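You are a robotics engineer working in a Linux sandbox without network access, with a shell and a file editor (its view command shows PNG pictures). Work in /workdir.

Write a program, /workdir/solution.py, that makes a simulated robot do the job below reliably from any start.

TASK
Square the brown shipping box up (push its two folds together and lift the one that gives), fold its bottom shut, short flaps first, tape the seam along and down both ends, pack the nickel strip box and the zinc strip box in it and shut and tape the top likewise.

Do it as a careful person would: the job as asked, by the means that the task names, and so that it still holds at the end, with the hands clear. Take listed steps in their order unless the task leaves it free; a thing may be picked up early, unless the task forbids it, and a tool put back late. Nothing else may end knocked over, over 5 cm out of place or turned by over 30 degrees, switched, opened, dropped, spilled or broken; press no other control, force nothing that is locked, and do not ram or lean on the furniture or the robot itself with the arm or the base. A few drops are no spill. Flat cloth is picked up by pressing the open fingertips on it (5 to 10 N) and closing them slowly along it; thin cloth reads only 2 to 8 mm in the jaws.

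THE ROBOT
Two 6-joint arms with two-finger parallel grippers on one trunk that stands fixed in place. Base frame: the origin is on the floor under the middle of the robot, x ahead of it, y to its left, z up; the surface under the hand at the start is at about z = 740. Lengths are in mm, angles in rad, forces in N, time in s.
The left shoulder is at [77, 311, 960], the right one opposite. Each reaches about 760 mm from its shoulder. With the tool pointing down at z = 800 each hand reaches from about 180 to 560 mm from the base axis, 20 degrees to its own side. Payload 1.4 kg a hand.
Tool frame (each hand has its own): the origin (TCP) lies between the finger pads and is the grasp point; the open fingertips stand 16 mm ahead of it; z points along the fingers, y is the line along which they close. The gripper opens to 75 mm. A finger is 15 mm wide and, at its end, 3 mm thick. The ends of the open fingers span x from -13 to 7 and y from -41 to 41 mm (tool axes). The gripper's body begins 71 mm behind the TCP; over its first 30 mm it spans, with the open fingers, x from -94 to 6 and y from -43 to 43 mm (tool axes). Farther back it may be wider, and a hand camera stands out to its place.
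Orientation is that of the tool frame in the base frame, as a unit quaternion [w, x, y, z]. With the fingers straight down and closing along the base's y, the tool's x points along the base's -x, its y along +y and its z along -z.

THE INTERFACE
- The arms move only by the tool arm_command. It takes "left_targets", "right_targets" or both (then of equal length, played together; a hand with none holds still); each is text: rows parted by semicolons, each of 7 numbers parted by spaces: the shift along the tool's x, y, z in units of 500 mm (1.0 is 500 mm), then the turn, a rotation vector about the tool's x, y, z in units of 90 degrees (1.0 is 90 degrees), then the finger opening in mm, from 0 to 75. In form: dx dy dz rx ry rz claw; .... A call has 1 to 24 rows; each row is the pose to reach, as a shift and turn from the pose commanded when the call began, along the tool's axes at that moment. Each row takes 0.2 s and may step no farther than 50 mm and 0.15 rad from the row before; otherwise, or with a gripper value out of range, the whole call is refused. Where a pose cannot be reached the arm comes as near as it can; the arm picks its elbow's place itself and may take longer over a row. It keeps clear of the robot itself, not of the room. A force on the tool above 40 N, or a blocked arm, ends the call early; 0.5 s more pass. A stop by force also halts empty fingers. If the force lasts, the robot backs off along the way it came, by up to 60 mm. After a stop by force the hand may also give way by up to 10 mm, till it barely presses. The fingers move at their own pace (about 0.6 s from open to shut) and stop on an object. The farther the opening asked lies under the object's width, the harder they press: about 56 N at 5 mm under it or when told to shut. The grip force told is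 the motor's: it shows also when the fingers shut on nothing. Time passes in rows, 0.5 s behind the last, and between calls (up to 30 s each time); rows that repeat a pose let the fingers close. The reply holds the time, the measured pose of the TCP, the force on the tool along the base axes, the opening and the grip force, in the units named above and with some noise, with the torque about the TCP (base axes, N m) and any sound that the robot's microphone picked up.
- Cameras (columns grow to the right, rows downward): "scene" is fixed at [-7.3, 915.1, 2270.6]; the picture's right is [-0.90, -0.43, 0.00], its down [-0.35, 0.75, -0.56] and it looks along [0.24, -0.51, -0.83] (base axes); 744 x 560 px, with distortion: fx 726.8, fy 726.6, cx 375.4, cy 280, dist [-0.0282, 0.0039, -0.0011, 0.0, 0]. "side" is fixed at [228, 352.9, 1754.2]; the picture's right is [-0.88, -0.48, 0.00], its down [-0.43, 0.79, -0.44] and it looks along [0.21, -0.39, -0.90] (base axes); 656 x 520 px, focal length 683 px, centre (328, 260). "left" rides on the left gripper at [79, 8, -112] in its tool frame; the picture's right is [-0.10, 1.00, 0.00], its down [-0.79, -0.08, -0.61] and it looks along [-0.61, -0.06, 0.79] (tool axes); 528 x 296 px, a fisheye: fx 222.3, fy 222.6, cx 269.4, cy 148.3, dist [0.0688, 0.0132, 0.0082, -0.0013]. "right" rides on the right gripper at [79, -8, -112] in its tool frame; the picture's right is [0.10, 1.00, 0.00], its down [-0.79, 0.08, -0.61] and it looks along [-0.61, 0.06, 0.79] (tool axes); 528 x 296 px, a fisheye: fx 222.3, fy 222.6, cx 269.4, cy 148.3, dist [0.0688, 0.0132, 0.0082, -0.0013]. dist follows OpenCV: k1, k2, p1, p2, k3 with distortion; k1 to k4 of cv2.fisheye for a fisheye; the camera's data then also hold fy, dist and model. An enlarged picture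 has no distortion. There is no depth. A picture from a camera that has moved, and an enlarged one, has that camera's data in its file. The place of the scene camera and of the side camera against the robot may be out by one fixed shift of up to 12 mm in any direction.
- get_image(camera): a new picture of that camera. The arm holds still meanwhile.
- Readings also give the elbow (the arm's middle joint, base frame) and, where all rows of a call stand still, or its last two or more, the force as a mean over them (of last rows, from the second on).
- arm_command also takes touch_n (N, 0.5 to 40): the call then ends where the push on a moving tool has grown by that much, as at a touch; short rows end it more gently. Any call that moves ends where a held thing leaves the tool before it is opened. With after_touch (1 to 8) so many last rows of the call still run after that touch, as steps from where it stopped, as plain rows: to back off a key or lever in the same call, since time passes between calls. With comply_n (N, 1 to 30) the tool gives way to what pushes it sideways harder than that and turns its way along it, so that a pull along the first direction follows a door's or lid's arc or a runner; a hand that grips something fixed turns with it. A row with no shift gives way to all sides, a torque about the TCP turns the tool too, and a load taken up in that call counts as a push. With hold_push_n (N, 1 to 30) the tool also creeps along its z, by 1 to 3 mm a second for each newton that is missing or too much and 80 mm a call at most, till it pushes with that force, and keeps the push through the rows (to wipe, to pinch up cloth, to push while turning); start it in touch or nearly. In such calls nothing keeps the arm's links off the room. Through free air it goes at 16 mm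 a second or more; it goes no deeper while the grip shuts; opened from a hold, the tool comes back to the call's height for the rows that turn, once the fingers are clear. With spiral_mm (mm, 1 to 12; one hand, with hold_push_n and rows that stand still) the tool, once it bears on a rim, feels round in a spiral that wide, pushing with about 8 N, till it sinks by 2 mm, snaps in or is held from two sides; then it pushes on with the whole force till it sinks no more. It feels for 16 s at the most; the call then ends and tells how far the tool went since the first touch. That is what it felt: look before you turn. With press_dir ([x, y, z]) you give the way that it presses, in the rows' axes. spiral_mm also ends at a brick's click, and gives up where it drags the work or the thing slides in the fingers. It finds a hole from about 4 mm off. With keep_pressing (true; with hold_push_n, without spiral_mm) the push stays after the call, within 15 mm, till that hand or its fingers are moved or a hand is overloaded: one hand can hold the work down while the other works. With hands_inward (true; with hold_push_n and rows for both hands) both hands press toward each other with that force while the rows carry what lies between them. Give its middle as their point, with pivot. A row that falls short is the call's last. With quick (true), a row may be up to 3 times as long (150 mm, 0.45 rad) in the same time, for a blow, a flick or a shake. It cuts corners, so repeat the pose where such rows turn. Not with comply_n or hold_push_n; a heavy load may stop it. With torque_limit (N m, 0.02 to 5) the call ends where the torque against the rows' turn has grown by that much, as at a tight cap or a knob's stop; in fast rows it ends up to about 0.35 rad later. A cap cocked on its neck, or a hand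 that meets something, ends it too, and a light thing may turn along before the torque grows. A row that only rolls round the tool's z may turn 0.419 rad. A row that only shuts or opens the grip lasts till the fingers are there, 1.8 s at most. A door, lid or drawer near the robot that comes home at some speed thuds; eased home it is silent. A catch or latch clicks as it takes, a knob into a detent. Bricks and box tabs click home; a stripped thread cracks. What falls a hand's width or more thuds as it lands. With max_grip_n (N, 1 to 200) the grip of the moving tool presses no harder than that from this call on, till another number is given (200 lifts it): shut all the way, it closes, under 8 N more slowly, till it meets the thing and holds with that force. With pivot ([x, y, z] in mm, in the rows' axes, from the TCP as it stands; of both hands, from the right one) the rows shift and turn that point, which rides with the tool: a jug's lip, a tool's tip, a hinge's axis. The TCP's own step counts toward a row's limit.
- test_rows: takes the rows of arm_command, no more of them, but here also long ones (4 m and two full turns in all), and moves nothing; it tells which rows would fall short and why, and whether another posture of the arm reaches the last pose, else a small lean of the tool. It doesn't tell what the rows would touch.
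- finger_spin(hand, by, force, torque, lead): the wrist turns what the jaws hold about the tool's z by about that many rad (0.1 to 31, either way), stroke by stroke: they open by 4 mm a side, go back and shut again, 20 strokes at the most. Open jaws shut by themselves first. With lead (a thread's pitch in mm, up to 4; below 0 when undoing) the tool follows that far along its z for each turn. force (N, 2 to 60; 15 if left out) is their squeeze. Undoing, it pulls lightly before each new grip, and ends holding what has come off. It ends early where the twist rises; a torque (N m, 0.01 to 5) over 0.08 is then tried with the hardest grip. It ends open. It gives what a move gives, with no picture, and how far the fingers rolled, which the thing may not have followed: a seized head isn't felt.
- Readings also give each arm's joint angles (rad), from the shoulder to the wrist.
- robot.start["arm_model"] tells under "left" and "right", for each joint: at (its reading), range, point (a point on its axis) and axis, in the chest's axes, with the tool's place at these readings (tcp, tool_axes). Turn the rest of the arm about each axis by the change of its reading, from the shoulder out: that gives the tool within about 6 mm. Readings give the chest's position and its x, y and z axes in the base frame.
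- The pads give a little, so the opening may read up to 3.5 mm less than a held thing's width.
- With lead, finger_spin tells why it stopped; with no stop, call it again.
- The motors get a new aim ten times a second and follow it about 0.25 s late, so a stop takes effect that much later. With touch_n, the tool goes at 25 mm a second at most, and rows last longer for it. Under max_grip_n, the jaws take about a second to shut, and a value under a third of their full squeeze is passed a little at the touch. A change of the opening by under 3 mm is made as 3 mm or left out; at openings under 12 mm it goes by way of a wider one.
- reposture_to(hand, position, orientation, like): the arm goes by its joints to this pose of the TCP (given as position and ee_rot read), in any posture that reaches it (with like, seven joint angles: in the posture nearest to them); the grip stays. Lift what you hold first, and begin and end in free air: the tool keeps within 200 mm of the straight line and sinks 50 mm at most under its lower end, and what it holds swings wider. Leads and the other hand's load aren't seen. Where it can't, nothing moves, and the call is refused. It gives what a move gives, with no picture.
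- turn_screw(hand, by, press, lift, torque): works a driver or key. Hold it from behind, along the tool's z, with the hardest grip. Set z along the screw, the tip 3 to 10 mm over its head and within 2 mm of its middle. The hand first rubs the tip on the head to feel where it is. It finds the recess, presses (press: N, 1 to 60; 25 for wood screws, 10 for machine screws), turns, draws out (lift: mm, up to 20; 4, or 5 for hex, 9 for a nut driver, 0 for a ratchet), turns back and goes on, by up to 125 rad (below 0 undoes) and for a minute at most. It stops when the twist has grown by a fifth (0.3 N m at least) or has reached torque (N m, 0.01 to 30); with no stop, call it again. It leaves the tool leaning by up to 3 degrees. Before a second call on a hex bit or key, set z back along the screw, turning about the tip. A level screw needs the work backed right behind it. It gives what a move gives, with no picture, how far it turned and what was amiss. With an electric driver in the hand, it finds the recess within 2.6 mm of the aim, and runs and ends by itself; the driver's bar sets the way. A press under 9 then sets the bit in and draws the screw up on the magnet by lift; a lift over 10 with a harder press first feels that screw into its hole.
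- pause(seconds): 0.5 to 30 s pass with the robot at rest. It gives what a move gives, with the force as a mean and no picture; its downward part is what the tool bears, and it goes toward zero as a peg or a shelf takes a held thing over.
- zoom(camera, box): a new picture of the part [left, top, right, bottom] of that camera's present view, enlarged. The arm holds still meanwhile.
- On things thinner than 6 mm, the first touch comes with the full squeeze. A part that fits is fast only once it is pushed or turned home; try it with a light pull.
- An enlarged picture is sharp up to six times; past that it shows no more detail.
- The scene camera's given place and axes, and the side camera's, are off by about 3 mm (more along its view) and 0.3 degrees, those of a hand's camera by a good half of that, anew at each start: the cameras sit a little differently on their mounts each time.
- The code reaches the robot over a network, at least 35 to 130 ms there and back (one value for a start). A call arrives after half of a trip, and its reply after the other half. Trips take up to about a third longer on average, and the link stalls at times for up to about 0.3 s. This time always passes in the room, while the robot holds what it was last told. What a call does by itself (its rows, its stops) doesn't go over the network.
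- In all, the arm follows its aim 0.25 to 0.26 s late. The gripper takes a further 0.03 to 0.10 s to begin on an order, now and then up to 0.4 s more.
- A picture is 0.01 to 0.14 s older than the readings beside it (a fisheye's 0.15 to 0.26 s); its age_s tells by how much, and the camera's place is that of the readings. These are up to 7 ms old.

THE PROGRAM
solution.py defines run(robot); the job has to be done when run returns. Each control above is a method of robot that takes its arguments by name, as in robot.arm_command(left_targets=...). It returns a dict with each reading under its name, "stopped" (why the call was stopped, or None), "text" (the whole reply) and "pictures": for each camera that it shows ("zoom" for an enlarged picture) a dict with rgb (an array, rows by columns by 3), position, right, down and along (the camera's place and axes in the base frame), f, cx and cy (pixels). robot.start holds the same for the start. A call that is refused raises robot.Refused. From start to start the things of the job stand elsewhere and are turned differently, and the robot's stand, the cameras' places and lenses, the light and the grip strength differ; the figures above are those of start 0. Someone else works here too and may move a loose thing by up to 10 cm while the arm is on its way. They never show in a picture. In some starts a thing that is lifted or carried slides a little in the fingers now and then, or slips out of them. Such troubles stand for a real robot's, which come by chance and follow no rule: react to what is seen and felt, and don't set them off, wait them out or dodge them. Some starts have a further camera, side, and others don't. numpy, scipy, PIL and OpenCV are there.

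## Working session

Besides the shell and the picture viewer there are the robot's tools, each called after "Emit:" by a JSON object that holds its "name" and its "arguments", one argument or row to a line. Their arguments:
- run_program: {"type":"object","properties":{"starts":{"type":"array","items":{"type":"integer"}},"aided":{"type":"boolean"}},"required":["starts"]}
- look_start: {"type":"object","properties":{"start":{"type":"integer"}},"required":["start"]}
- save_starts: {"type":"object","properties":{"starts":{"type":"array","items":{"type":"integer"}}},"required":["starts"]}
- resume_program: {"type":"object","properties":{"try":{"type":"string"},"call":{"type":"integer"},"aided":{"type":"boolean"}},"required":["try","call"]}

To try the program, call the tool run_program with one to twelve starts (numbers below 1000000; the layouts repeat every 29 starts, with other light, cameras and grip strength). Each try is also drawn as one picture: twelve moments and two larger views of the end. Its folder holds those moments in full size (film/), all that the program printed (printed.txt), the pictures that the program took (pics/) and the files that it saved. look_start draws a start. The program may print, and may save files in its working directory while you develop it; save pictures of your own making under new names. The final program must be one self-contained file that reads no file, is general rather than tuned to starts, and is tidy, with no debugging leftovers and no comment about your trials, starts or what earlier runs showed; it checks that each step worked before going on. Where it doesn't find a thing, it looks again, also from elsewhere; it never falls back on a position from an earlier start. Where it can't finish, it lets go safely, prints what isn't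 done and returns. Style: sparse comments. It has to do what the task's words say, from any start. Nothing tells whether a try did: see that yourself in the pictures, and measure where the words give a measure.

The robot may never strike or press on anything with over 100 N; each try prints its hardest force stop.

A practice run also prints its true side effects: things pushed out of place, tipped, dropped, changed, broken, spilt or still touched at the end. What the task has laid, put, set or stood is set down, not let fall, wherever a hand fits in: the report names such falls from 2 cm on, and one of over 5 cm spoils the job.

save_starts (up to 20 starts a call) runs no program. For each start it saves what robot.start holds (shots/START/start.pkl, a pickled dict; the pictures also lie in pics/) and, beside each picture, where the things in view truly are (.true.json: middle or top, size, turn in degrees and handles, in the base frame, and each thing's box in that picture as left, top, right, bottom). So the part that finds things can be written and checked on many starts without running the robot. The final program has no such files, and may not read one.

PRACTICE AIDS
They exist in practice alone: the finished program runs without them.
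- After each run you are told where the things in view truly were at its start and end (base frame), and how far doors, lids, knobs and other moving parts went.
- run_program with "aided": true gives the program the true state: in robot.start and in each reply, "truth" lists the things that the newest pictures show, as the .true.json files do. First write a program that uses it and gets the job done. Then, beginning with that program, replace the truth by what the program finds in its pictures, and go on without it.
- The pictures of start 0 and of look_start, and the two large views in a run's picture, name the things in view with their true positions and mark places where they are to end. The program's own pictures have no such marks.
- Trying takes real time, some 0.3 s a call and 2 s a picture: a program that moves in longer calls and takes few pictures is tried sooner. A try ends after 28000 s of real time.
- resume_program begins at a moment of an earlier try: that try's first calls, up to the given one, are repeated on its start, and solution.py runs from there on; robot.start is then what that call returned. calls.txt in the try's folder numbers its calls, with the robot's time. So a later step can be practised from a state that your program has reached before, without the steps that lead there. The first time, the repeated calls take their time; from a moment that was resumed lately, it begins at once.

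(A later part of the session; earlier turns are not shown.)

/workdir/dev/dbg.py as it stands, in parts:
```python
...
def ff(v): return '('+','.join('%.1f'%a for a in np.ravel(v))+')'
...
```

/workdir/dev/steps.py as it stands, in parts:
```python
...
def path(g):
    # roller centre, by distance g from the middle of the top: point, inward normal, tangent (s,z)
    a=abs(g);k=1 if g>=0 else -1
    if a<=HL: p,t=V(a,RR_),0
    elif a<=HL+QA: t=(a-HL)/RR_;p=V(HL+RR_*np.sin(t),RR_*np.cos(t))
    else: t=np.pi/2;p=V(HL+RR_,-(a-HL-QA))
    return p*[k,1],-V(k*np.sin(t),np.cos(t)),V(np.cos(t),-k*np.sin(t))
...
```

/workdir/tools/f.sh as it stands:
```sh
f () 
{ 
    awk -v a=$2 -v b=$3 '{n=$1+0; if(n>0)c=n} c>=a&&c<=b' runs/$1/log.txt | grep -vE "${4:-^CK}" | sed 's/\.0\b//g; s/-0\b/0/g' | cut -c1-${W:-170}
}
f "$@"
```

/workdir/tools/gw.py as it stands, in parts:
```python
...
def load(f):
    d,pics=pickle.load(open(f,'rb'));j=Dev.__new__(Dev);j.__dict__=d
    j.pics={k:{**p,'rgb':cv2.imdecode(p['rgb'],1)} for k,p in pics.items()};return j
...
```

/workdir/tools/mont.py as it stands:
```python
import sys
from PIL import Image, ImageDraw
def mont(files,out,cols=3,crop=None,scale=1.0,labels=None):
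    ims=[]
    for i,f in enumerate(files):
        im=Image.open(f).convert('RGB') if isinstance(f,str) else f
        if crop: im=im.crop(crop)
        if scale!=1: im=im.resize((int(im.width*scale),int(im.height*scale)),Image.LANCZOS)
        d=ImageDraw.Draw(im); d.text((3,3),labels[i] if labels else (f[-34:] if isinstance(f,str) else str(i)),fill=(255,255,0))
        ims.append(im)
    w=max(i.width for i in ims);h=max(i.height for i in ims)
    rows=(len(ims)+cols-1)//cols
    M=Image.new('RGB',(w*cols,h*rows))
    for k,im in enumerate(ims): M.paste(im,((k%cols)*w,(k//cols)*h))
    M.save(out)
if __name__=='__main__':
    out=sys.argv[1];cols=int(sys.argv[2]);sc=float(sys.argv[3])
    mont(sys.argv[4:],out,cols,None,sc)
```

Emit:
{"name": "resume_program", "arguments": {
  "try": "099_start68",
  "call": 91,
  "aided": true
}}

```text
start 68: the program ran to its end; ended at 232 s after 39 calls; force stops 0; side effects: ct carton right is still touched; ct carton back is still touched; ct carton is still touched; picture: runs/102_start68/film.png
truly, at the start (base frame, mm): brown shipping box middle [452.0, -91.0, 742.0], turned -106.0 degrees; nickel strip box middle [375.0, 137.0, 758.0], turned -178.0 degrees; brown shipping box inside top [414.0, -80.0, 813.0], turned -106.0 degrees; zinc strip box middle [552.0, 120.0, 758.0], turned 119.0 degrees; red tape gun middle [439.0, -438.0, 769.0], turned 5.0 degrees; brown shipping box left bottom flap middle [386.0, -41.0, 748.0], turned to 0.0 degrees (shut 90.0, open 0.0); brown shipping box front bottom flap middle [374.0, -68.0, 742.0], turned to 0.0 degrees (shut 90.0, open 0.0); brown shipping box left wall middle [460.0, -62.0, 748.0], turned to 2.0 degrees (shut 90.0, open 0.0); brown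 shipping box right wall middle [405.0, -255.0, 744.0], turned to 2.0 degrees (shut 90.0, open 0.0); brown shipping box right top flap middle [479.0, -276.0, 744.0], turned to -0.0 degrees (shut 90.0, open 0.0); brown shipping box right bottom flap middle [330.0, -233.0, 744.0], turned to -0.0 degrees (shut 90.0, open 0.0); brown shipping box back wall middle [413.0, -225.0, 751.0], turned to 178.0 degrees (shut 90.0, open 0.0); brown shipping box left top flap middle [534.0, -84.0, 748.0], turned to 0.0 degrees (shut 90.0, open 0.0); brown shipping box back top flap middle [491.0, -248.0, 751.0], turned to 0.0 degrees (shut 90.0, open 0.0); brown shipping box back bottom flap middle [335.0, -203.0, 751.0], turned to 0.0 degrees (shut 90.0, open 0.0); brown shipping box front top flap middle [530.0, -114.0, 742.0], turned to 0.0 degrees (shut 90.0, open 0.0)
truly, at the end (base frame, mm): brown shipping box middle [410.0, 26.0, 745.0], turned -94.0 degrees; nickel strip box middle [308.0, 203.0, 758.0], turned 90.0 degrees; brown shipping box inside top [371.0, 26.0, 817.0], turned -94.0 degrees; zinc strip box middle [559.0, 205.0, 758.0], turned 91.0 degrees; brown shipping box left wall middle [413.0, 57.0, 766.0], turned to 13.2 degrees (shut 90.0, open 0.0); brown shipping box right wall middle [398.0, -143.0, 755.0], turned to 13.2 degrees (shut 90.0, open 0.0); brown shipping box right bottom flap middle [321.0, -137.0, 755.0], turned to 0.0 degrees (shut 90.0, open 0.0); brown shipping box back wall middle [401.0, -111.0, 776.0], turned to 166.8 degrees (shut 90.0, open 0.0); brown shipping box left top flap middle [490.0, 52.0, 766.0], turned to 0.0 degrees (shut 90.0, open 0.0); brown shipping box left bottom flap middle [335.0, 63.0, 766.0], turned to 0.0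 degrees (shut 90.0, open 0.0); brown shipping box right top flap middle [476.0, -148.0, 755.0], turned to 0.1 degrees (shut 90.0, open 0.0); brown shipping box back bottom flap middle [319.0, -106.0, 776.0], turned to 0.0 degrees (shut 90.0, open 0.0); brown shipping box front top flap middle [492.0, 20.0, 745.0], turned to 0.0 degrees (shut 90.0, open 0.0); brown shipping box front bottom flap middle [329.0, 32.0, 745.0], turned to 0.1 degrees (shut 90.0, open 0.0); brown shipping box back top flap middle [482.0, -117.0, 776.0], turned to 0.0 degrees (shut 90.0, open 0.0); red tape gun middle [439.0, -438.0, 769.0], turned 5.0 degrees
truly, parts that move: brown shipping box left bottom flap turns from 90 (shut) to 0 (open) degrees: 0 at the start, 0 to 0 on the way, 0 at the end; brown shipping box front bottom flap turns from 90 (shut) to 0 (open) degrees: 0 at the start, 0 to 0.1 on the way, 0.1 at the end; brown shipping box left wall turns from 90 (shut) to 0 (open) degrees: 2 at the start, 2 to 13.2 on the way, 13.2 at the end; brown shipping box right wall turns from 90 (shut) to 0 (open) degrees: 2 at the start, 2 to 13.2 on the way, 13.2 at the end; brown shipping box right top flap turns from 90 (shut) to 0 (open) degrees: -0 at the start, -0 to 0.1 on the way, 0.1 at the end; brown shipping box right bottom flap turns from 90 (shut) to 0 (open) degrees: -0 at the start, -0 to -0 on the way, 0 at the end; brown shipping box back wall turns from 90 (shut) to 0 (open) degrees: 178 at the start, 166.8 to 178 on the way, 166.8 at the end; brown shipping box left top flap turns from 90 (shut) to 0 (open) degrees: 0 at the start, 0 to 0 on the way, 0 at the end
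```

```bash
cd /workdir && cat runs/102_start68/log.txt; python3 tools/mont.py view/a.png 2 0.7 runs/102_start68/{a_z,a_y,b_z,b_y}.png
```

```text
98 box side (407.6,9.0,-5.7,2.0) 1.00 440
98 box side (407.5,9.5,-5.7,1.5) 1.00 442
     T front(405,12,742) yaw -95.0 tilt 0 shear 2 B 0/0/0/0 T 0/0/0/0
103 confirm (-1.2,-0.6,0.1) 0.99 [[70 72] [76 77] [119 119]]
105 fold 2.59 -222.0 (-4.2,98.5,-1.8)
CK pop
108
109 8 5 L (-4.3,95.1,-1.1) R (2.2,-227.9,9.6) shear 2.0 tilt 2
115 8 33 L (-4.9,95.4,-1.3) R (-1.8,-226.8,34.6) shear 2.0 tilt 2
117 18 33 L (-5.4,92.5,-0.5) R (-0.9,-224.2,36.5) shear 2.0 tilt 2
123 21 33 L (-5.4,92.1,-0.2) R (-1.2,-222.0,38.0) shear 12.8 tilt 2
125 24 33 L (-5.6,91.4,0.1) R (-1.0,-221.0,38.3) shear 12.9 tilt 2
127 27 33 L (-5.6,91.1,0.3) R (-1.5,-220.6,39.2) shear 13.2 tilt 2
129 30 33 L (-5.2,91.0,0.2) R (-1.1,-220.6,39.1) shear 13.2 tilt 2
```

View /workdir/view/a.png

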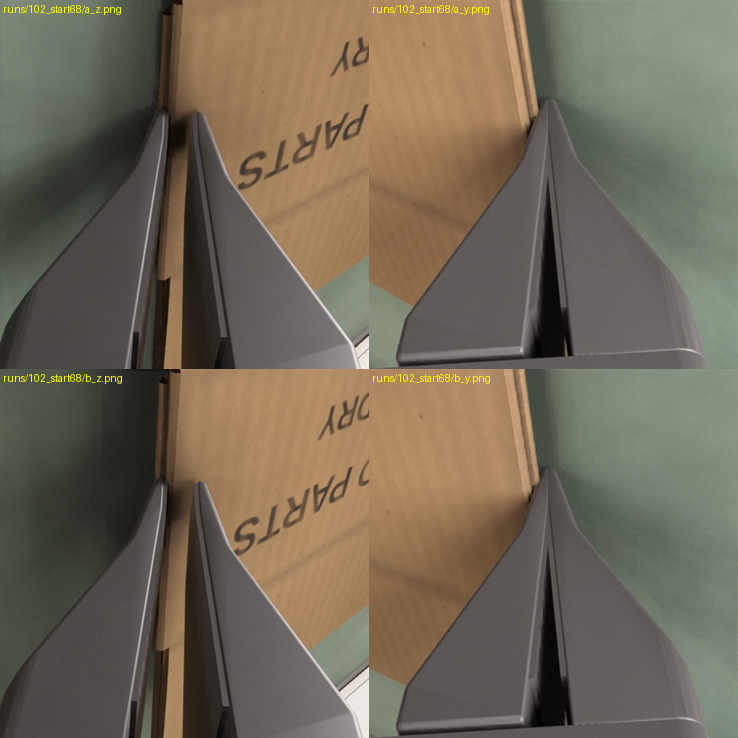

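```bash
cd /workdir && echo 59; tools/f.sh 099_start59 40 44;  tools/f.sh 099_start59 215 226; tools/f.sh 099_start59 755 830; awk '$1>=775' runs/099_start59/dev.txt | head; echo 66; tools/f.sh 099_start66 42 44; tools/f.sh 099_start66 745 830; grep -E " (at gun|down) " runs/099_start{58,60,64,67,69,71}/log.txt | cut -c9-70 | tr '\n' ' '
```

```text
59
42 calibration (294.8,-10.6,23.5) 0.97 2.56
42 gun (377.8,-347.4,7.1) 0.97 691
42 nickel (234.3,174.1,121.1) 0.87 398
42 zinc (371.2,181.5,127.8) 0.82 267
{'flat': '(388,92,4)', 'bottom flaps': '(311,-19,94)', 'top flaps': '(365,-80,90)', 'bottom': '(395,-142,4,32,43)', 'top': '(401,-50,18,16,38)', 'landing': '(385,-71,0)'}
217 box bottom (397.4,-150,3.5,86.5,-10.1,76.6,21.9,83) 0.47 139
217 box bottom (323,-46.5,103.8,89.1,9.7,76.8,3,83.2) 0.13 77
217 box bottom (389.8,-199.5,-64.5,92.6,-5.6,76.8,-8.1,83) 0.19 69
217 box bottom (378.4,-185.8,93.5,89.5,-1.7,76.8,13,83) 0.28 91
224 box bottom (380.4,-200.6,-73.3,99.1,-9.2,76.8,-9.2,83) 0.22 104
224 box bottom (372.4,-208.2,97.5,99.9,-11.8,76.8,4.1,84.3) 0.28 125
224 box bottom (372.3,-221.1,-77.6,94.3,-3.4,76.8,-15.6,83) 0.23 114
224 box bottom (396.3,-219.3,122.3,87.3,10.2,76.8,-4.5,82.5) 0.21 80
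     T front(395,-110,856) yaw -176 tilt 90 shear 88 B 85/85/1/-1 T 0/0/0/1
224 TROUBLE the box was not found as it should be
756 land 140.7 (-102.8,-3.9,-16.6) 0.69 true(-116,2,-17) err(7,-6,-1) raw(5,-15,1) box(0,-1,0) seen 0.6 (0.3,2,4,0.3) ipriprip
759 rolled 3 2 165.4 true(-116,4,-44) err(8,-7,0) raw(6,-16,2) box(0,-1,0) seen 0.6 (0.3,2,4,0.3)
761 ** snap, rip 
761 cut 40
762 ** snap, rip, snap 
762 whole True
768 down (6,0.4,5.2) (0.3,0.3,0)
778 box top (395,-41.6,18,89,85.2,84.5,88.8,81) 0.88 220
778 box top (396.5,-40.1,18,90.2,63.5,81.4,68.5,78) 0.79 204
778 box top (395.5,-41.1,18,89.6,12,78,20,78) 0.65 159
     T front(376,27,787) yaw 18 tilt 90 shear 90 B 90/90/90/90 T 90/90/90/90
781 gun (483.6,-383,1.6) 0.97 244
784 gun (484.2,-384.5,1.2) 0.96 186
785 at gun (-6.7,2.1,4.3)
791 down (7.7,-1.2,28.1) (0.9,0.2,0)
791 retry the gun does not go down
795 down (8.9,-1.1,29.9) (-1,0.4,0)
FAILED the gun does not go down T front(376,27,787) yaw 18 tilt 90 shear 90 B 90/90/90/90 T 90/90/90/90
799 down (5.7,0.3,29.3) (0.6,0.3,0)
803 down (6,0,29.8) (0.7,0.3,0)
66
42 calibration (298.2,-5.3,0) 1.00 1.62
42 gun (337.9,-387.4,5.5) 0.96 445
42 nickel (270.7,176.9,99.3) 0.78 475
42 zinc (384.3,236.3,100.2) 0.77 277
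{'flat': '(394,57,3)', 'bottom flaps': '(312,-30,93)', 'top flaps': '(365,80,90)', 'bottom': '(400,-138,2,32,43)', 'top': '(405,-32,18,18,37)', 'landing': '(385,-69,0)'}
745 land 140.7 (-102.7,-3.9,-14.9) -2.56 true(-116,-1,-20) err(4,-3,2) raw(4,-3,2) box(2,-2,0) seen 1 (3.7,0.3,0.7,0.4) ipriprip
753 138/-4 140/-4 146/-6 153/-4 157/-1 158/0 P13/0.6 true(-115,3,-44) err(6,-3,5) raw(6,-3,5) box(3,-2,0) seen 0.9 (1.8,0,0.5,0.9)
755 ** snap, rip 
757 rolled 10 2 162.6 true(-115,4,-47) err(7,-4,4) raw(7,-4,4) box(3,-2,0) seen 0.9 (1.8,0,0.5,0.9)
759 ** snap, rip, snap, rip 
759 cut 40
760 ** snap, rip, snap 
760 whole True
766 down (3.5,-2.2,5.2) (0.4,0.2,0)
776 box top (405.3,-24.2,-163.2,88.7,90.1,83.6,84.5,84.8) 0.88 245
776 box top (406.4,-23.1,-163.2,89.7,69.3,82.6,64.4,81.4) 0.83 217
776 box top (405.6,-24.1,-163.2,89,21.3,78,20,78) 0.75 183
     T front(430,-96,787) yaw -163 tilt 90 shear 90 B 90/90/90/90 T 90/90/90/90
779 gun (503.2,-374,-1.2) 0.88 149
782 gun (503.4,-375.8,-2.3) 0.95 104
783 at gun (-5.9,3.2,8.9)
789 down (1.2,-1.1,9.9) (0.8,0.1,0)
795 gun (351,-365.1,7) 0.95 143
798 gun (353.7,-364.8,7.1) 0.90 114
799 at gun (-9.4,1,4.9)
805 down (0.1,0.5,8.8) (0.8,0.1,0)
811 gun (351.7,-364,8.1) 0.95 138
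814 gun (354.8,-362.9,8.5) 0.90 110
815 at gun (-9.8,1.1,5.3)
821 down (0.4,-1.4,8.4) (0.9,0.2,0)
824 retry the gun is not back in its place
828 gun (353.6,-366.3,6.4) 0.94 142
_start58/log.txt:61 down (-0.8,-0.3,7.3) (0.5,-0.1,0.0) _start58/log.txt:182 at gun (-1.3,1.0,1.1) _start58/log.txt:316 down (9.7,-4.2,10.7) (0.8,-0.3,0.0) _start58/log.txt:395 down (-3.3,9.2,7.7) (0.1,-0.1,0.0) _start58/log.txt:425 down (-5.5,2.2,17.0) (0.8,-0.3,0.0) _start58/log.txt:537 at gun (0.2,0.4,4.0) _start58/log.txt:664 down (8.5,-3.6,12.4) (0.6,-0.2,0.0) _start60/log.txt:62 down (-3.5,1.3,5.4) (-0.0,-1.0,0.0) _start60/log.txt:78 down (-4.5,0.8,8.9) (0.0,-0.4,0.0) _start60/log.txt:112 down (-2.1,-0.0,6.6) (0.0,0.1,0.0) _start60/log.txt:233 at gun (-2.1,-1.2,0.1) _start60/log.txt:372 down (6.7,-2.0,6.5) (0.5,0.1,0.0) _start60/log.txt:451 down (0.3,9.1,7.7) (0.1,-0.3,0.0) _start60/log.txt:482 down (-2.5,2.1,9.9) (0.7,-0.1,0.0) _start60/log.txt:596 at gun (-1.6,0.8,-0.6) _start60/log.txt:718 down (11.0,-3.3,10.1) (0.2,0.1,0.0) _start64/log.txt:61 down (-5.5,0.4,12.9) (0.1,0.0,0.0) _start64/log.txt:78 down (-2.1,1.6,2.1) (0.1,-0.3,0.0) _start64/log.txt:199 at gun (-0.6,-0.9,-0.8) _start64/log.txt:345 down (10.4,-2.8,8.2) (0.2,0.0,0.0) _start64/log.txt:424 down (-0.6,0.8,11.1) (0.9,-0.8,0.0) _start64/log.txt:454 down (-1.2,2.1,10.8) (0.2,-0.4,0.0) _start64/log.txt:573 at gun (-2.1,-2.4,0.0) _start64/log.txt:700 down (7.9,-2.6,6.7) (0.1,-0.3,0.0) _start64/log.txt:717 at gun (-5.2,0.4,-0.5) _start64/log.txt:723 down (0.8,0.7,4.0) (0.0,-0.2,0.0) _start67/log.txt:62 down (-2.2,-1.2,4.2) (0.5,0.3,0.0) _start67/log.txt:78 down (-7.2,3.2,3.7) (-0.7,-1.8,0.0) _start67/log.txt:232 at gun (-2.7,-0.8,0.7) _start67/log.txt:382 down (6.6,-3.3,6.5) (0.2,-0.2,0.0) _start67/log.txt:460 down (-0.8,9.4,7.1) (0.4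,-0.5,0.0) _start67/log.txt:491 down (-3.2,1.0,9.9) (0.6,-0.4,0.0) _start67/log.txt:608 at gun (0.7,0.4,0.8) _start67/log.txt:742 down (6.1,-3.0,6.8) (0.4,-0.1,0.0) _start69/log.txt:61 down (-1.7,2.9,5.0) (0.2,-0.3,0.0) _start69/log.txt:79 down (-3.4,2.5,5.5) (0.4,-0.2,0.0) _start69/log.txt:111 down (-3.9,1.6,4.1) (0.3,-0.2,0.0) _start69/log.txt:216 at gun (0.5,1.2,0.6) _start69/log.txt:354 down (5.0,-5.0,7.0) (0.3,-0.2,0.0) _start69/log.txt:434 down (-1.5,5.6,8.8) (0.9,-0.1,0.0) _start69/log.txt:464 down (-1.5,2.6,10.5) (0.1,-0.6,0.0) _start69/log.txt:583 at gun (-0.2,-0.2,0.9) _start69/log.txt:712 down (9.6,-6.5,10.4) (0.0,-0.2,0.0) _start71/log.txt:61 down (-4.0,1.1,7.1) (0.2,-0.0,0.0) _start71/log.txt:77 down (-4.2,2.9,5.5) (-0.1,-0.9,0.0) _start71/log.txt:198 at gun (-6.2,0.5,-0.4) _start71/log.txt:204 down (-0.9,0.7,5.0) (-0.2,-0.1,0.0) _start71/log.txt:214 at gun (0.2,-0.1,0.9) _start71/log.txt:347 down (7.5,-3.7,7.5) (0.7,-0.2,0.0) _start71/log.txt:430 down (-3.2,1.7,10.0) (0.2,-0.1,0.0) _start71/log.txt:460 down (-0.9,3.0,10.2) (0.4,-0.2,0.0) _start71/log.txt:575 at gun (1.1,0.5,1.6) _start71/log.txt:695 down (6.3,-3.1,7.3) (0.2,-0.4,0.0) _start71/log.txt:712 at gun (-6.1,1.1,1.6) _start71/log.txt:718 down (-0.5,0.4,5.2) (-0.1,0.2,0.0) 
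```

```bash
cd /workdir && echo 62; grep "^{" runs/099_start62/log.txt; tools/f.sh 099_start62 545 762 "^CK|box top"; echo 65; grep "^{" runs/099_start65/log.txt; tools/f.sh 099_start65 518 700 "^CK|box top"
```

```text
62
{'flat': '(392,43,1)', 'bottom flaps': '(307,-41,91)', 'top flaps': '(365,-80,90)', 'bottom': '(395,-148,0,31,42)', 'top': '(397,51,20,14,36)', 'landing': '(385,-74,0)'}
     T front(357,108,787) yaw 26 tilt 90 shear 89 B 90/90/90/90 T 78/78/0/1
554 site top (397.4,51.4,19.7,13.7,35.7) -17.2 1.13
554 shift left [1 0 17.2 15] 56.6
558 confirm (3.5,-3.8,0.2) 0.89 [[83 113] [140 146] [62 62]]
     T front(379,131,787) yaw 18 tilt 90 shear 89 B 90/90/90/90 T 78/78/1/1
570 site top (397.4,51.4,19.7,13.7,35.7) -6.2 1.13
570 shift left [1 0 19.7 15] 58.9
574 confirm (4.2,-5.3,0.2) 0.91 [[88 105] [154 158] [28 33]]
     T front(372,132,787) yaw 21 tilt 90 shear 89 B 90/90/90/90 T 78/78/1/1
586 site top (397.4,51.4,19.7,13.7,35.7) -1.06 1.13
586 STEP seal top
591 confirm (-2.6,-3.1,0) 0.82 [[44 61] [63 64] [59 78]]
593 long (56.2,-67.8)
654 waited 236 (45.2,-47.7)
656 shut (-3.3,21.7,-1) (-6.2,-30.3,5.8)
659 held (-72,-7.9,-2.1)
662 gun (493.1,-443.3,8.9) 0.95 229
665 gun (494.8,-442.5,8.4) 1.00 142
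666 at gun (-5.2,2,0.9)
  ! slack -5 right (529,114,870) (26,66,24,53,16,111)
682 land -161.4 (124.1,-2.3,-40.5) 1.43 true(120,7,-60) err(4,-9,19) raw(4,-9,19) box(12,-13,0) seen 0.8 (0,-1.5,0.6,0.4) 
690 -163/-2 -149/-1 -150/0 -150/-1 -149/-2 -148/-1 P0/1.3 true(119,9,-45) err(3,-9,19) raw(3,-9,19) box(12,-12,0) seen 0.6 (0,-1.7,1.2,0.5)
698 -149/0 -148/0 -148/1 -148/0 -148/0 -147/0 P0/3.4 true(117,9,-44) err(7,-8,20) raw(7,-8,20) box(12,-12,0) seen 0.6 (0,-1.9,1.3,0.5)
701 rolled 15 0 -140.6 true(117,14,-38) err(6,-9,20) raw(6,-9,20) box(12,-12,0) seen 0.6 (0,-1.9,1.3,0.5)
  ! slack -7 right (480,166,1087) (31,62,24,53,25,116)
703 TROUBLE the tape does not stick to the box
  ! slack -8 right (472,159,1118) (31,59,24,54,25,116)
710 down (3.6,-1.9,5.4) (0.3,0.2,0)
     T front(370,140,787) yaw 18 tilt 90 shear 90 B 90/90/90/90 T 87/87/52/53
721 STEP seal top
726 confirm (-3,-3.5,0.9) 0.83 [[36 54] [43 49] [76 83]]
729 shut (-7.1,25.2,-1) (-3.8,-21.4,6.3)
732 held (-71.8,-9.5,-1.5)
735 gun (502.6,-441.4,9.6) 0.96 227
738 gun (503.5,-440.6,9.2) 0.99 138
739 at gun (-4.8,1.2,0.7)
  ! slack -2 right (504,129,830) (32,53,55,26,28,119)
  ! slack -4 right (498,123,794) (31,57,54,26,27,119)
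  ! slack -4 right (496,124,800) (31,56,57,24,28,119)
  ! slack -4 right (489,121,803) (31,53,61,22,28,119)
  ! slack -4 right (489,121,803) (31,53,62,22,28,119)
  ! slack -4 right (489,121,804) (31,53,62,22,28,119)
756 land -161.4 (129.4,-1.6,-40.6) 0.68 true(122,5,-58) err(8,-7,18) raw(8,-7,18) box(13,-13,0) seen 0.7 (0,-2.2,0.2,0.3) 
  ! slack -4 right (497,124,796) (31,57,55,26,28,119)
757 rolled 1 0 -139.2 true(118,13,-33) err(7,-8,16) raw(7,-8,16) box(13,-13,0) seen 0.7 (0,-2.2,0.2,0.3)
  ! slack -4 right (499,125,817) (31,53,58,24,28,119)
  ! slack -2 right (481,166,1071) (31,63,24,50,28,117)
759 TROUBLE the tape does not stick to the box
  ! slack -7 right (478,165,1116) (31,59,24,51,27,117)
65
{'flat': '(411,-59,-13)', 'bottom flaps': '(389,-135,77)', 'top flaps': '(400,-83,87)', 'bottom': '(410,-180,-6,31,42)', 'top': '(440,-122,5,20,39)', 'landing': '(400,-90,0)'}
     T front(423,-53,787) yaw 11 tilt 90 shear 89 B 90/90/90/90 T 78/78/-1/-1
520 site top (439.8,-122,4.7,20.3,39.1) -21.1 5.6
520 shift right [-1 0 2.39 15] 60.3
524 confirm (1.3,1.8,0.1) 0.96 [[134 139] [103 115] [133 133]]
     T front(428,-45,787) yaw 6 tilt 90 shear 89 B 90/90/90/90 T 78/78/-1/0
536 site top (439.8,-122,4.7,20.3,39.1) 3.3 5.6
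536 STEP seal top
541 confirm (-1.7,0.3,0) 0.97 [[56 60] [58 60] [56 56]]
543 long (57,-61.5)
554 waited 40 (43.1,-46.6)
556 shut (-3.9,18,-1.1) (-4.1,-19.9,4.5)
559 held (-72.1,-13.1,-1.7)
562 gun (571.1,-450.6,2.4) 0.98 241
565 gun (573.9,-448.5,2.2) 0.99 178
566 at gun (0.4,-2.5,3.6)
  grip 0.9514563106796117 (4.7,0,-3,0.1,7.5,0.7) true roller err (7,-19,11) (1,3,5)
576 TROUBLE the gun has turned in the jaws
583 down (9.2,-3.4,9.8) (0.7,0.2,0)
     T front(472,31,787) yaw -36 tilt 90 shear 90 B 90/90/90/90 T 87/87/42/52
594 STEP seal top
  ! slack -2 left (455,7,923) (22,67,24,88,44,-10)
599 confirm (0.9,0.5,0.5) 0.87 [[49 56] [31 50] [104 106]]
602 shut (-6.4,17.1,-1.7) (2.1,-23.7,4)
605 held (-73.4,-18.8,-2.4)
609 gun (578.1,-448.9,3.8) 0.98 236
612 gun (581.6,-445.8,3.6) 0.99 154
613 at gun (0.1,-2.6,2.3)
  ! slack -27 right (543,-112,870) (14,14,107,-2,61,118)
  ! slack -28 right (537,-106,830) (15,16,114,-11,62,118)
  ! slack -31 right (532,-103,791) (13,22,115,-16,59,118)
  ! slack -31 right (529,-104,785) (13,23,116,-17,58,118)
  ! slack -32 right (522,-101,779) (13,22,118,-19,59,118)
  ! slack -32 right (522,-101,776) (13,23,118,-20,59,118)
  ! slack -32 right (522,-101,778) (13,22,118,-19,59,118)
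629 land -164.8 (150.9,3.8,-51.8) -4.6 true(148,-4,-53) err(3,8,1) raw(3,8,1) box(0,2,0) seen 1 (3,-5.7,1,0.4) 
  ! slack -31 right (539,-114,785) (10,24,115,-17,56,118)
633 TROUBLE the roller has left the seam
640 down (7.9,-3.6,10.1) (0.4,0,0)
     T front(470,81,787) yaw -49 tilt 90 shear 90 B 90/90/90/90 T 87/87/45/52
651 STEP seal top
  ! slack -16 left (443,56,920) (18,68,24,88,46,-32)
656 confirm (1.2,0.8,0.3) 0.63 [[20 61] [29 72] [107 115]]
659 shut (0.8,15.8,0.4) (0.7,-19.2,5.9)
  ! slack -2 left (433,47,854) (20,69,35,88,46,-30)
  ! slack -11 left (363,78,865) (19,64,52,88,44,-45)
  ! slack -6 left (363,78,835) (19,66,54,88,44,-45)
662 held (-43.4,3.2,-3.5)
666 gun (583.1,-446.6,3.7) 0.98 237
669 gun (586.9,-443.7,3.5) 0.99 179
670 at gun (0.5,-2.5,3.2)
  ! slack -39 right (510,-73,870) (25,8,117,-9,82,118)
  ! slack -40 right (502,-67,830) (26,10,125,-21,83,118)
  ! slack -6 left (363,78,835) (19,66,54,88,44,-45)
  ! slack -43 right (499,-62,791) (25,17,124,-24,80,118)
  ! slack -6 left (363,78,835) (19,66,54,88,44,-45)
  ! slack -44 right (492,-66,785) (24,16,127,-26,79,118)
  ! slack -6 left (363,78,835) (19,66,54,88,44,-45)
  ! slack -44 right (486,-62,779) (25,17,128,-28,80,118)
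  ! slack -6 left (363,78,835) (19,66,54,88,44,-45)
  ! slack -44 right (486,-62,773) (25,18,128,-29,80,118)
  ! slack -6 left (363,78,835) (19,66,54,88,44,-45)
  ! slack -44 right (486,-62,767) (25,18,129,-30,80,118)
  ! slack -6 left (363,78,835) (19,66,54,88,44,-45)
686 land -164.8 (175.9,10.9,-40) -9.3 true(177,1,-42) err(-1,10,2) raw(-1,10,2) box(-1,2,0) seen 0.9 (4.6,-3.9,0.1,0.1) 
689 TROUBLE the roller has left the seam
695 down (5.6,-3.6,9) (0.3,0.2,0)
  ! slack -16 left (407,87,880) (15,68,37,88,43,-48)
```

```bash
cd /workdir && tools/f.sh 099_start62 245 385 "^CK|box bottom|slack" | cut -c1-150; tools/f.sh 099_start62 778 990 "^CK|box top|slack| gun |down|confirm|shut|held"| cut -c1-150; ls runs/099_start62/w_0[67]* | tr '\n' ' '; ls runs/099_start62/film runs/099_start65/film | tr '\n' ' '; sed -n '566p;570p;576p' runs/099_start65/calls.txt;  awk '$1>=560 && $1<=580' runs/099_start65/dev.txt; ls runs/099_start65/pics | awk -F_ '{print}' | grep png | sed -n '1,3p'
```

```text
249 land -167.7 (119.5,0.9,-47.6) -3.7 true(116,5,-57) err(4,-6,9) raw(4,-6,9) box(12,-7,0) seen 0.8 (4.2,0.2,0.4,-1.3) 
257 -170/-1 -170/0 -170/0 -170/0 -170/0 -170/-2 P0/2.7 true(116,4,-52) err(3,-4,9) raw(3,-4,9) box(12,-7,0) seen 0.7 (4.7,0.3,1,0.4)
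264 rolled 11 1 -139.1 true(116,4,-24) err(1,-7,8) raw(1,-7,8) box(12,-8,0) seen 0.8 (4.8,0.3,1.1,0)
273 land -88 (87.5,-2.6,17.1) -4.5 true(82,9,13) err(7,-11,4) raw(7,-11,4) box(11,-9,0) seen 0.7 (3.9,0.6,1,0.6) rip
282 -88/-4 -87/-4 -86/-3 -85/-2 -78/0 -72/-2 P2/0.6 true(62,8,13) err(6,-9,3) raw(6,-9,3) box(11,-10,0) seen 0.7 (4.3,0.4,1.1,0.7)
290 -67/-1 -66/-1 -65/-1 -64/-1 -63/-1 -58/-1 P3/1.1 true(48,8,13) err(5,-8,4) raw(5,-8,4) box(11,-10,1) seen 0.7 (4.8,0,1.1,0.7)
298 -52/-1 -45/-1 -41/-1 -38/-1 -34/-1 -31/-1 P4/1 true(25,8,13) err(6,-9,3) raw(6,-9,3) box(11,-11,0) seen 0.7 (4.7,0.1,1,0.7)
306 -29/-1 -25/-1 -21/0 -15/0 -11/0 -7/0 P6/0.2 true(-3,9,13) err(5,-9,1) raw(5,-9,1) box(11,-11,0) seen 0.6 (5.7,0.7,1,-1)
314 -1/0 2/0 5/0 8/0 11/-1 15/0 P7/0.6 true(-22,9,14) err(5,-9,1) raw(5,-9,1) box(11,-11,0) seen 0.6 (5.9,0.8,0.9,-1)
322 19/0 21/0 23/0 27/0 30/0 33/0 P8/1.3 true(-38,10,13) err(4,-10,0) raw(4,-10,0) box(11,-11,0) seen 0.6 (3.7,0.8,0.2,-1.4)
330 35/0 38/0 41/1 46/0 50/-1 56/0 P9/0.7 true(-65,10,13) err(5,-8,-2) raw(5,-8,-2) box(11,-11,0) seen 0.6 (3.4,0.6,0.4,-1.2)
338 61/2 66/1 69/1 73/0 77/0 81/0 P11/0.7 true(-87,9,13) err(5,-9,-4) raw(5,-9,-4) box(11,-11,0) seen 0.6 (6.2,-1.1,0.5,0.9)
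338 rolled 48 10 84 true(-87,9,13) err(5,-9,-4) raw(5,-9,-4) box(11,-11,0) seen 0.6 (6.2,-1.1,0.5,0.9)
347 land 140.7 (-106.2,-3.2,-11.5) 0.99 true(-117,9,-21) err(12,-12,5) raw(12,-12,5) box(11,-12,0) seen 0.8 (4.1,0.7,0.8,0.6) ipriprip
355 134/-3 137/-3 138/-3 139/-2 141/-2 144/-2 P12/1.7 true(-115,9,-34) err(11,-11,3) raw(11,-11,3) box(10,-11,0) seen 0.7 (5.1,0,1.2,-1.7)
363 149/-2 153/-2 157/-1 161/0 163/1 166/2 P13/1.9 true(-116,13,-58) err(12,-11,6) raw(12,-11,6) box(9,-11,-1) seen 0.7 (6.6,0.3,1.2,-1.5)
363 rolled 12 1 170.1 true(-116,13,-58) err(12,-11,6) raw(12,-11,6) box(9,-11,-1) seen 0.7 (6.6,0.3,1.2,-1.5)
367 ** snap 
367 cut 48
368 whole True
375 down (7.7,-3.8,7) (1.2,0.3,0)
     T front(398,-63,856) yaw -178 tilt 90 shear 89 B 90/90/90/90 T 0/0/2/0
385 STEP turn_over bottom
     T front(371,145,787) yaw 16 tilt 90 shear 90 B 90/90/90/90 T 87/87/53/53
778 STEP seal top
813 land -161.4 (132.2,0.7,-38.5) 0.62 true(123,6,-56) err(9,-5,18) raw(9,-5,18) box(12,-13,0) seen 0.8 (0,-1.7,0.3,0.4) 
821 -161/1 -147/5 -146/4 -150/6 -150/6 -149/7 P0/1.1 true(123,13,-42) err(8,-8,18) raw(8,-8,18) box(12,-12,0) seen 0.6 (0.1,-2.2,1.2,0.3)
829 -147/6 -146/6 -145/6 -146/5 -145/5 -145/5 P0/3.2 true(123,14,-41) err(8,-8,19) raw(8,-8,19) box(12,-12,-1) seen 0.6 (0,-1.9,0.9,0.3)
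832 rolled 15 0 -141.4 true(121,14,-38) err(10,-7,19) raw(10,-7,19) box(12,-12,-1) seen 0.6 (0,-1.9,0.9,0.3)
834 TROUBLE the tape does not stick to the box
     T front(372,150,787) yaw 14 tilt 90 shear 90 B 90/90/90/90 T 87/87/49/53
853 STEP seal top
888 land -161.4 (127.7,0.3,-40.2) 1.85 true(123,-11,-52) err(5,11,12) raw(8,-6,16) box(12,-14,0) seen 0.7 (0,-2.3,0.9,0.3) 
896 -163/0 -150/4 -150/6 -152/8 -152/7 -151/7 P0/1.3 true(122,-1,-40) err(4,8,13) raw(9,-9,16) box(12,-13,0) seen 0.7 (0,-2,1.1,0.4)
908 -150/7 -150/8 -150/8 -150/8 -150/7 -149/8 P0/3.5 true(123,1,-39) err(4,6,13) raw(8,-11,16) box(12,-13,0) seen 0.7 (0,-2,1.1,0.5)
912 rolled 14 0 -135.8 true(119,2,-27) err(6,7,14) raw(10,-10,16) box(12,-13,0) seen 0.7 (0,-2,1.4,0.5)
914 TROUBLE the tape does not stick to the box
     T front(373,154,787) yaw 12 tilt 90 shear 90 B 90/90/90/90 T 87/87/47/53
933 STEP seal top
968 land -161.4 (139.5,-1.6,-42.6) 0.20 true(132,2,-60) err(7,-4,18) raw(7,-4,18) box(11,-14,0) seen 0.7 (0,-1.8,1.1,0) 
971 rolled 1 0 -140.1 true(123,21,-33) err(10,-6,15) raw(10,-6,15) box(12,-13,0) seen 0.7 (0,0.7,0.7,0)
973 TROUBLE the tape does not stick to the box
runs/099_start62/w_0674.pkl runs/099_start62/w_0677.pkl runs/099_start62/w_0689.pkl runs/099_start62/w_0697.pkl runs/099_start62/w_0748.pkl runs/099_start62/w_0751.pkl runs/099_start62/film: 00_0s.png 01_589s.png 02_859s.png 03_1152s.png 04_1535s.png 05_1657s.png 06_1803s.png 07_1919s.png 08_1944s.png 09_2011s.png 10_2067s.png 11_2136s.png  runs/099_start65/film: 00_0s.png 01_273s.png 02_607s.png 03_849s.png 04_1017s.png 05_1205s.png 06_1369s.png 07_1429s.png 08_1492s.png 09_1542s.png 10_1579s.png 11_1657s.png 566 1182.5 s arm_command
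570 1192.8 s arm_command
576 1208.2 s get_image
569 right 49 7.1 (20,1,45) (0.5,-3.9,-2.0,-1.3,-0.8,1.1) (-21,47,62,54,81,-22) step 166 11 
575 left 93 16.7 (-26,43,-78) (-0.6,4.6,2.7,9.8,5.3,-2.6) (40,41,107,-16,54,64) step 0 10 
580 right 35 7.4 (27,-7,22) (-0.4,-0.6,-1.8,-4.5,-2.5,-0.5) (-22,40,77,40,77,-23) step 280 19 
000_left.png
000_right.png
000_scene.png
```

```bash
cd /workdir && sed -n '566,577p' runs/099_start65/calls.txt | tr '\n' ';'; python3 - <<'E'
import sys;sys.path.insert(0,'dev')
import os;os.environ['DRY']='1'
from dbg import *
import glob
ims=[]
for f in ['runs/099_start62/w_0689.pkl','runs/099_start62/w_0256.pkl']:
    d,p=pickle.load(open(f,'rb'))
    for k in('right','scene'):
        im=cv2.imdecode(p[k]['rgb'],1)[...,::-1];ims.append(cv2.resize(im,(int(im.shape[1]*400/im.shape[0]),400)))
a=np.vstack([np.hstack(ims[:2]),np.hstack(ims[2:])]);cv2.imwrite('view/a.png',a)
E
ls runs/099_start65/pics | grep -E "^57" ; python3 tools/mont.py view/b.png 2 0.9 runs/099_start65/film/05_1205s.png runs/099_start62/film/04_1535s.png
```

```text
566 1182.5 s arm_command;567 1184.5 s arm_command;568 1184.6 s get_image;569 1187.7 s arm_command;570 1192.8 s arm_command;571 1197.8 s arm_command;572 1202.4 s arm_command;573 1202.5 s get_image;574 1205.3 s get_image;575 1208.1 s arm_command;576 1208.2 s get_image;577 1212.2 s arm_command;571_left.json
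571_left.png
572_right.json
572_right.png
573_scene.json
573_scene.pngTraceback (most recent call last):
  File "<stdin>", line 7, in <module>
AttributeError: Can't get attribute 'Robot' on <module '__main__' from '<stdin>'>
```

View /workdir/view/a.png

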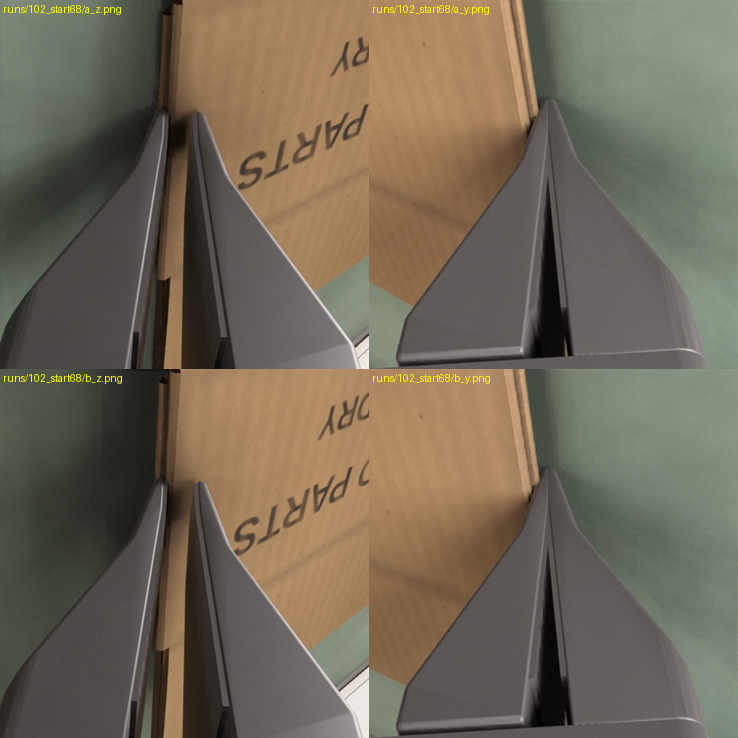

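View /workdir/view/b.png

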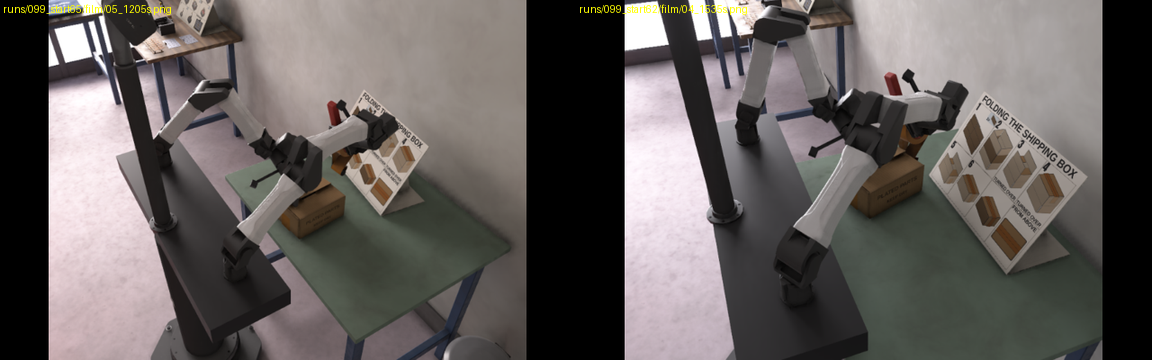

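View /workdir/view/a.png

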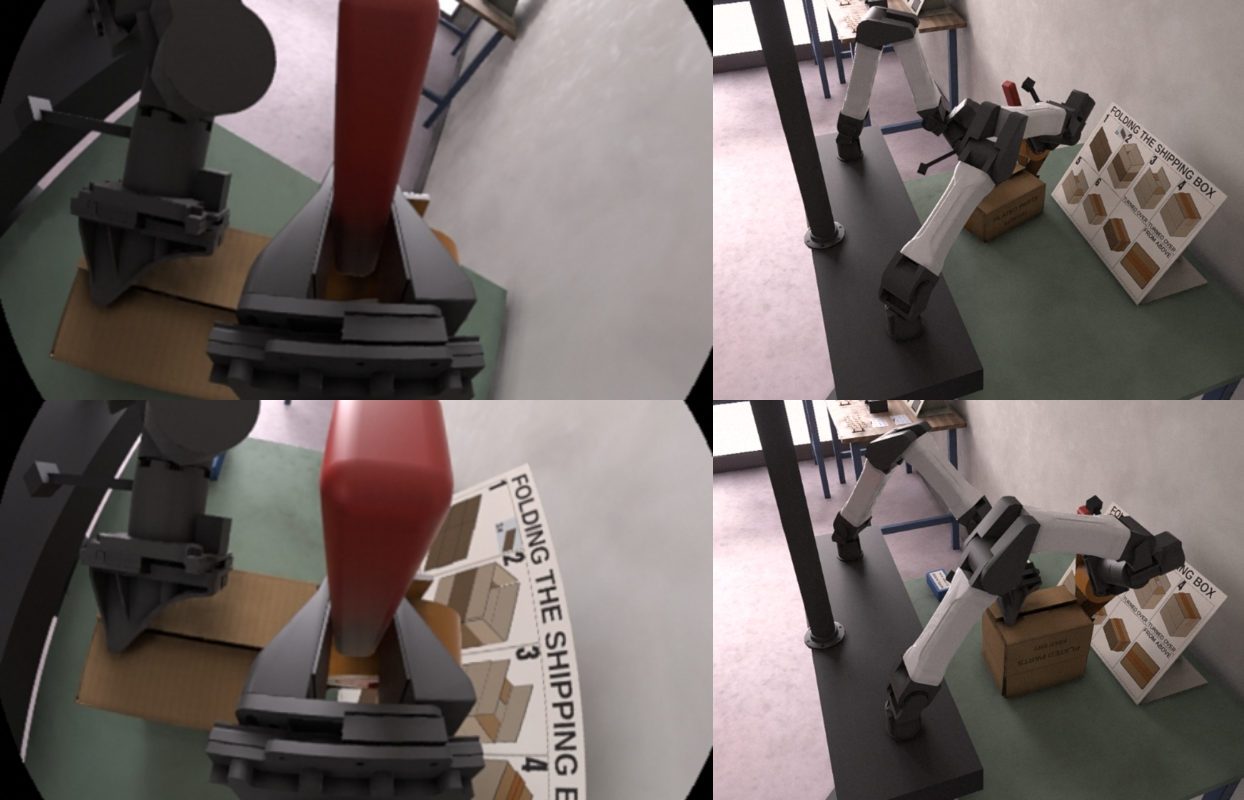

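View /workdir/view/b.png

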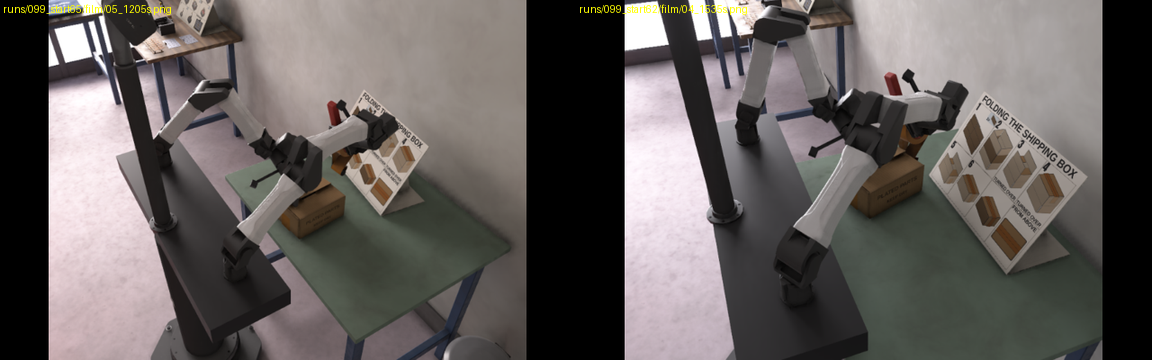

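```bash
cd /workdir && cat > tools/wv.py <<'E'
import sys;sys.path.insert(0,'/workdir/dev')
import os;os.environ['DRY']='1'
from dbg import *
class Robot: pass
rows=[]
for f in sys.argv[1:]:
    d,p=pickle.load(open(f,'rb'));ims=[]
    for k in('right','scene'):
        im=cv2.imdecode(p[k]['rgb'],1)[...,::-1];ims.append(cv2.resize(im,(int(im.shape[1]*400/im.shape[0]),400)))
    rows.append(np.hstack(ims));print(f,ff(d['places']['box']),{k:(v.get('centre'),v.get('yaw'),v.get('tilt')) for k,v in d['truth'].items() if k in('box','red tape gun')})
cv2.imwrite('/workdir/view/a.png',np.vstack(rows))
E
python3 tools/wv.py runs/099_start65/w_0574.pkl; grep -E "^5(3|4|5)[0-9] box top" runs/099_start65/log.txt | head -3; ls runs/099_start65/pics | grep png | awk -F_ '$1>=490 && $1<=512' | tr '\n' ' '; grep -c . runs/099_start65/calls.txt; grep -vE "arm_command|get_image" runs/099_start65/calls.txt | awk '{print $4}' | sort | uniq -c
```

```text
runs/099_start65/w_0574.pkl (434.8,-115.0,5.5,90.0,90.0,90.0,90.0,90.0) {'box': ([430.0, -43.0, 787.0], 5.0, 90), 'red tape gun': ([585.0, -81.0, 1020.0], 8.0, 90)}
536 box top (438.9,-116.9,6.3,90.4,-1.0,78.5,0.9,78.4) 0.97 302
536 box top (438.9,-116.9,6.4,90.4,-1.0,78.5,0.8,78.4) 0.97 302
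492_scene.png 494_left.png 496_left.png 498_right.png 501_scene.png 503_left.png 504_right.png 505_scene.png 512_left.png 798
     23 pause
      4 reposture_to
```

View /workdir/view/a.png

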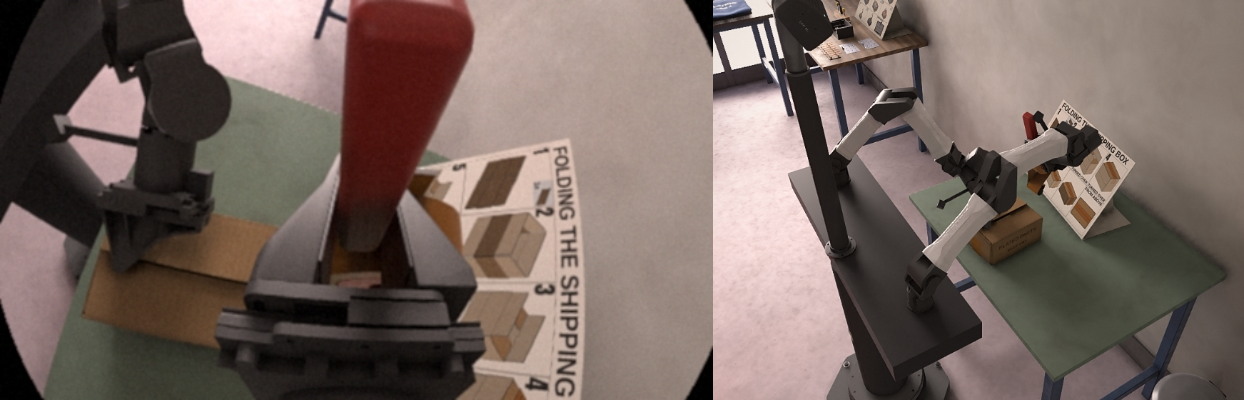

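```bash
cd /workdir && for s in 58 64 71; do n=$(grep -E "land -16" runs/099_start$s/log.txt | tail -1 | cut -d' ' -f1); awk -v n=$n '$1>=n-9 && $1<=n-3 && $2=="left"' runs/099_start$s/dev.txt | head -2; done; awk '$1>=556 && $1<=594' runs/099_start65/dev.txt; sed -n '577,594p' runs/099_start65/calls.txt | tr '\n' ';'
```

```text
546 left 96 16.6 (-22,45,-82) (-0.7,4.5,3.0,9.1,5.2,-2.3) (43,45,98,-13,56,61) step 0 10 
549 left 96 16.6 (-22,45,-82) (-0.7,4.5,3.0,9.1,5.4,-2.3) (43,45,98,-13,56,61) step 0 2 
581 left 98 16.8 (-27,48,-81) (-0.7,4.7,2.9,9.5,5.1,-2.6) (42,45,99,-11,58,63) step 0 10 
584 left 98 17.0 (-28,47,-82) (-0.6,4.7,2.9,9.6,5.2,-2.6) (42,45,99,-11,58,63) step 0 2 
583 left 94 15.8 (-25,40,-81) (-0.4,4.7,3.2,8.2,5.3,-2.4) (41,49,89,-3,49,61) step 0 10 
586 left 94 15.8 (-25,40,-81) (-0.4,4.7,3.2,8.2,5.3,-2.4) (41,49,89,-3,49,61) step 0 2 
558 left 83 14.5 (-23,37,-70) (-0.7,4.3,2.4,8.3,3.8,-2.1) (40,40,107,-16,54,64) step 131 10 
559 left 95 16.8 (-26,44,-80) (-0.7,4.8,2.7,9.7,4.9,-2.5) (40,40,107,-16,54,64) step 13 8 
569 right 49 7.1 (20,1,45) (0.5,-3.9,-2.0,-1.3,-0.8,1.1) (-21,47,62,54,81,-22) step 166 11 
575 left 93 16.7 (-26,43,-78) (-0.6,4.6,2.7,9.8,5.3,-2.6) (40,41,107,-16,54,64) step 0 10 
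580 right 35 7.4 (27,-7,22) (-0.4,-0.6,-1.8,-4.5,-2.5,-0.5) (-22,40,77,40,77,-23) step 280 19 
577 1212.2 s arm_command;578 1217.5 s arm_command;579 1222.1 s arm_command;580 1226.5 s arm_command;581 1229.0 s arm_command;582 1230.3 s arm_command;583 1232.0 s arm_command;584 1233.0 s arm_command;585 1235.0 s arm_command;586 1236.8 s arm_command;587 1238.8 s arm_command;588 1241.1 s arm_command;589 1241.2 s get_image;590 1244.4 s arm_command;591 1244.5 s get_image;592 1247.8 s arm_command;593 1250.6 s arm_command;594 1250.7 s get_image;
```

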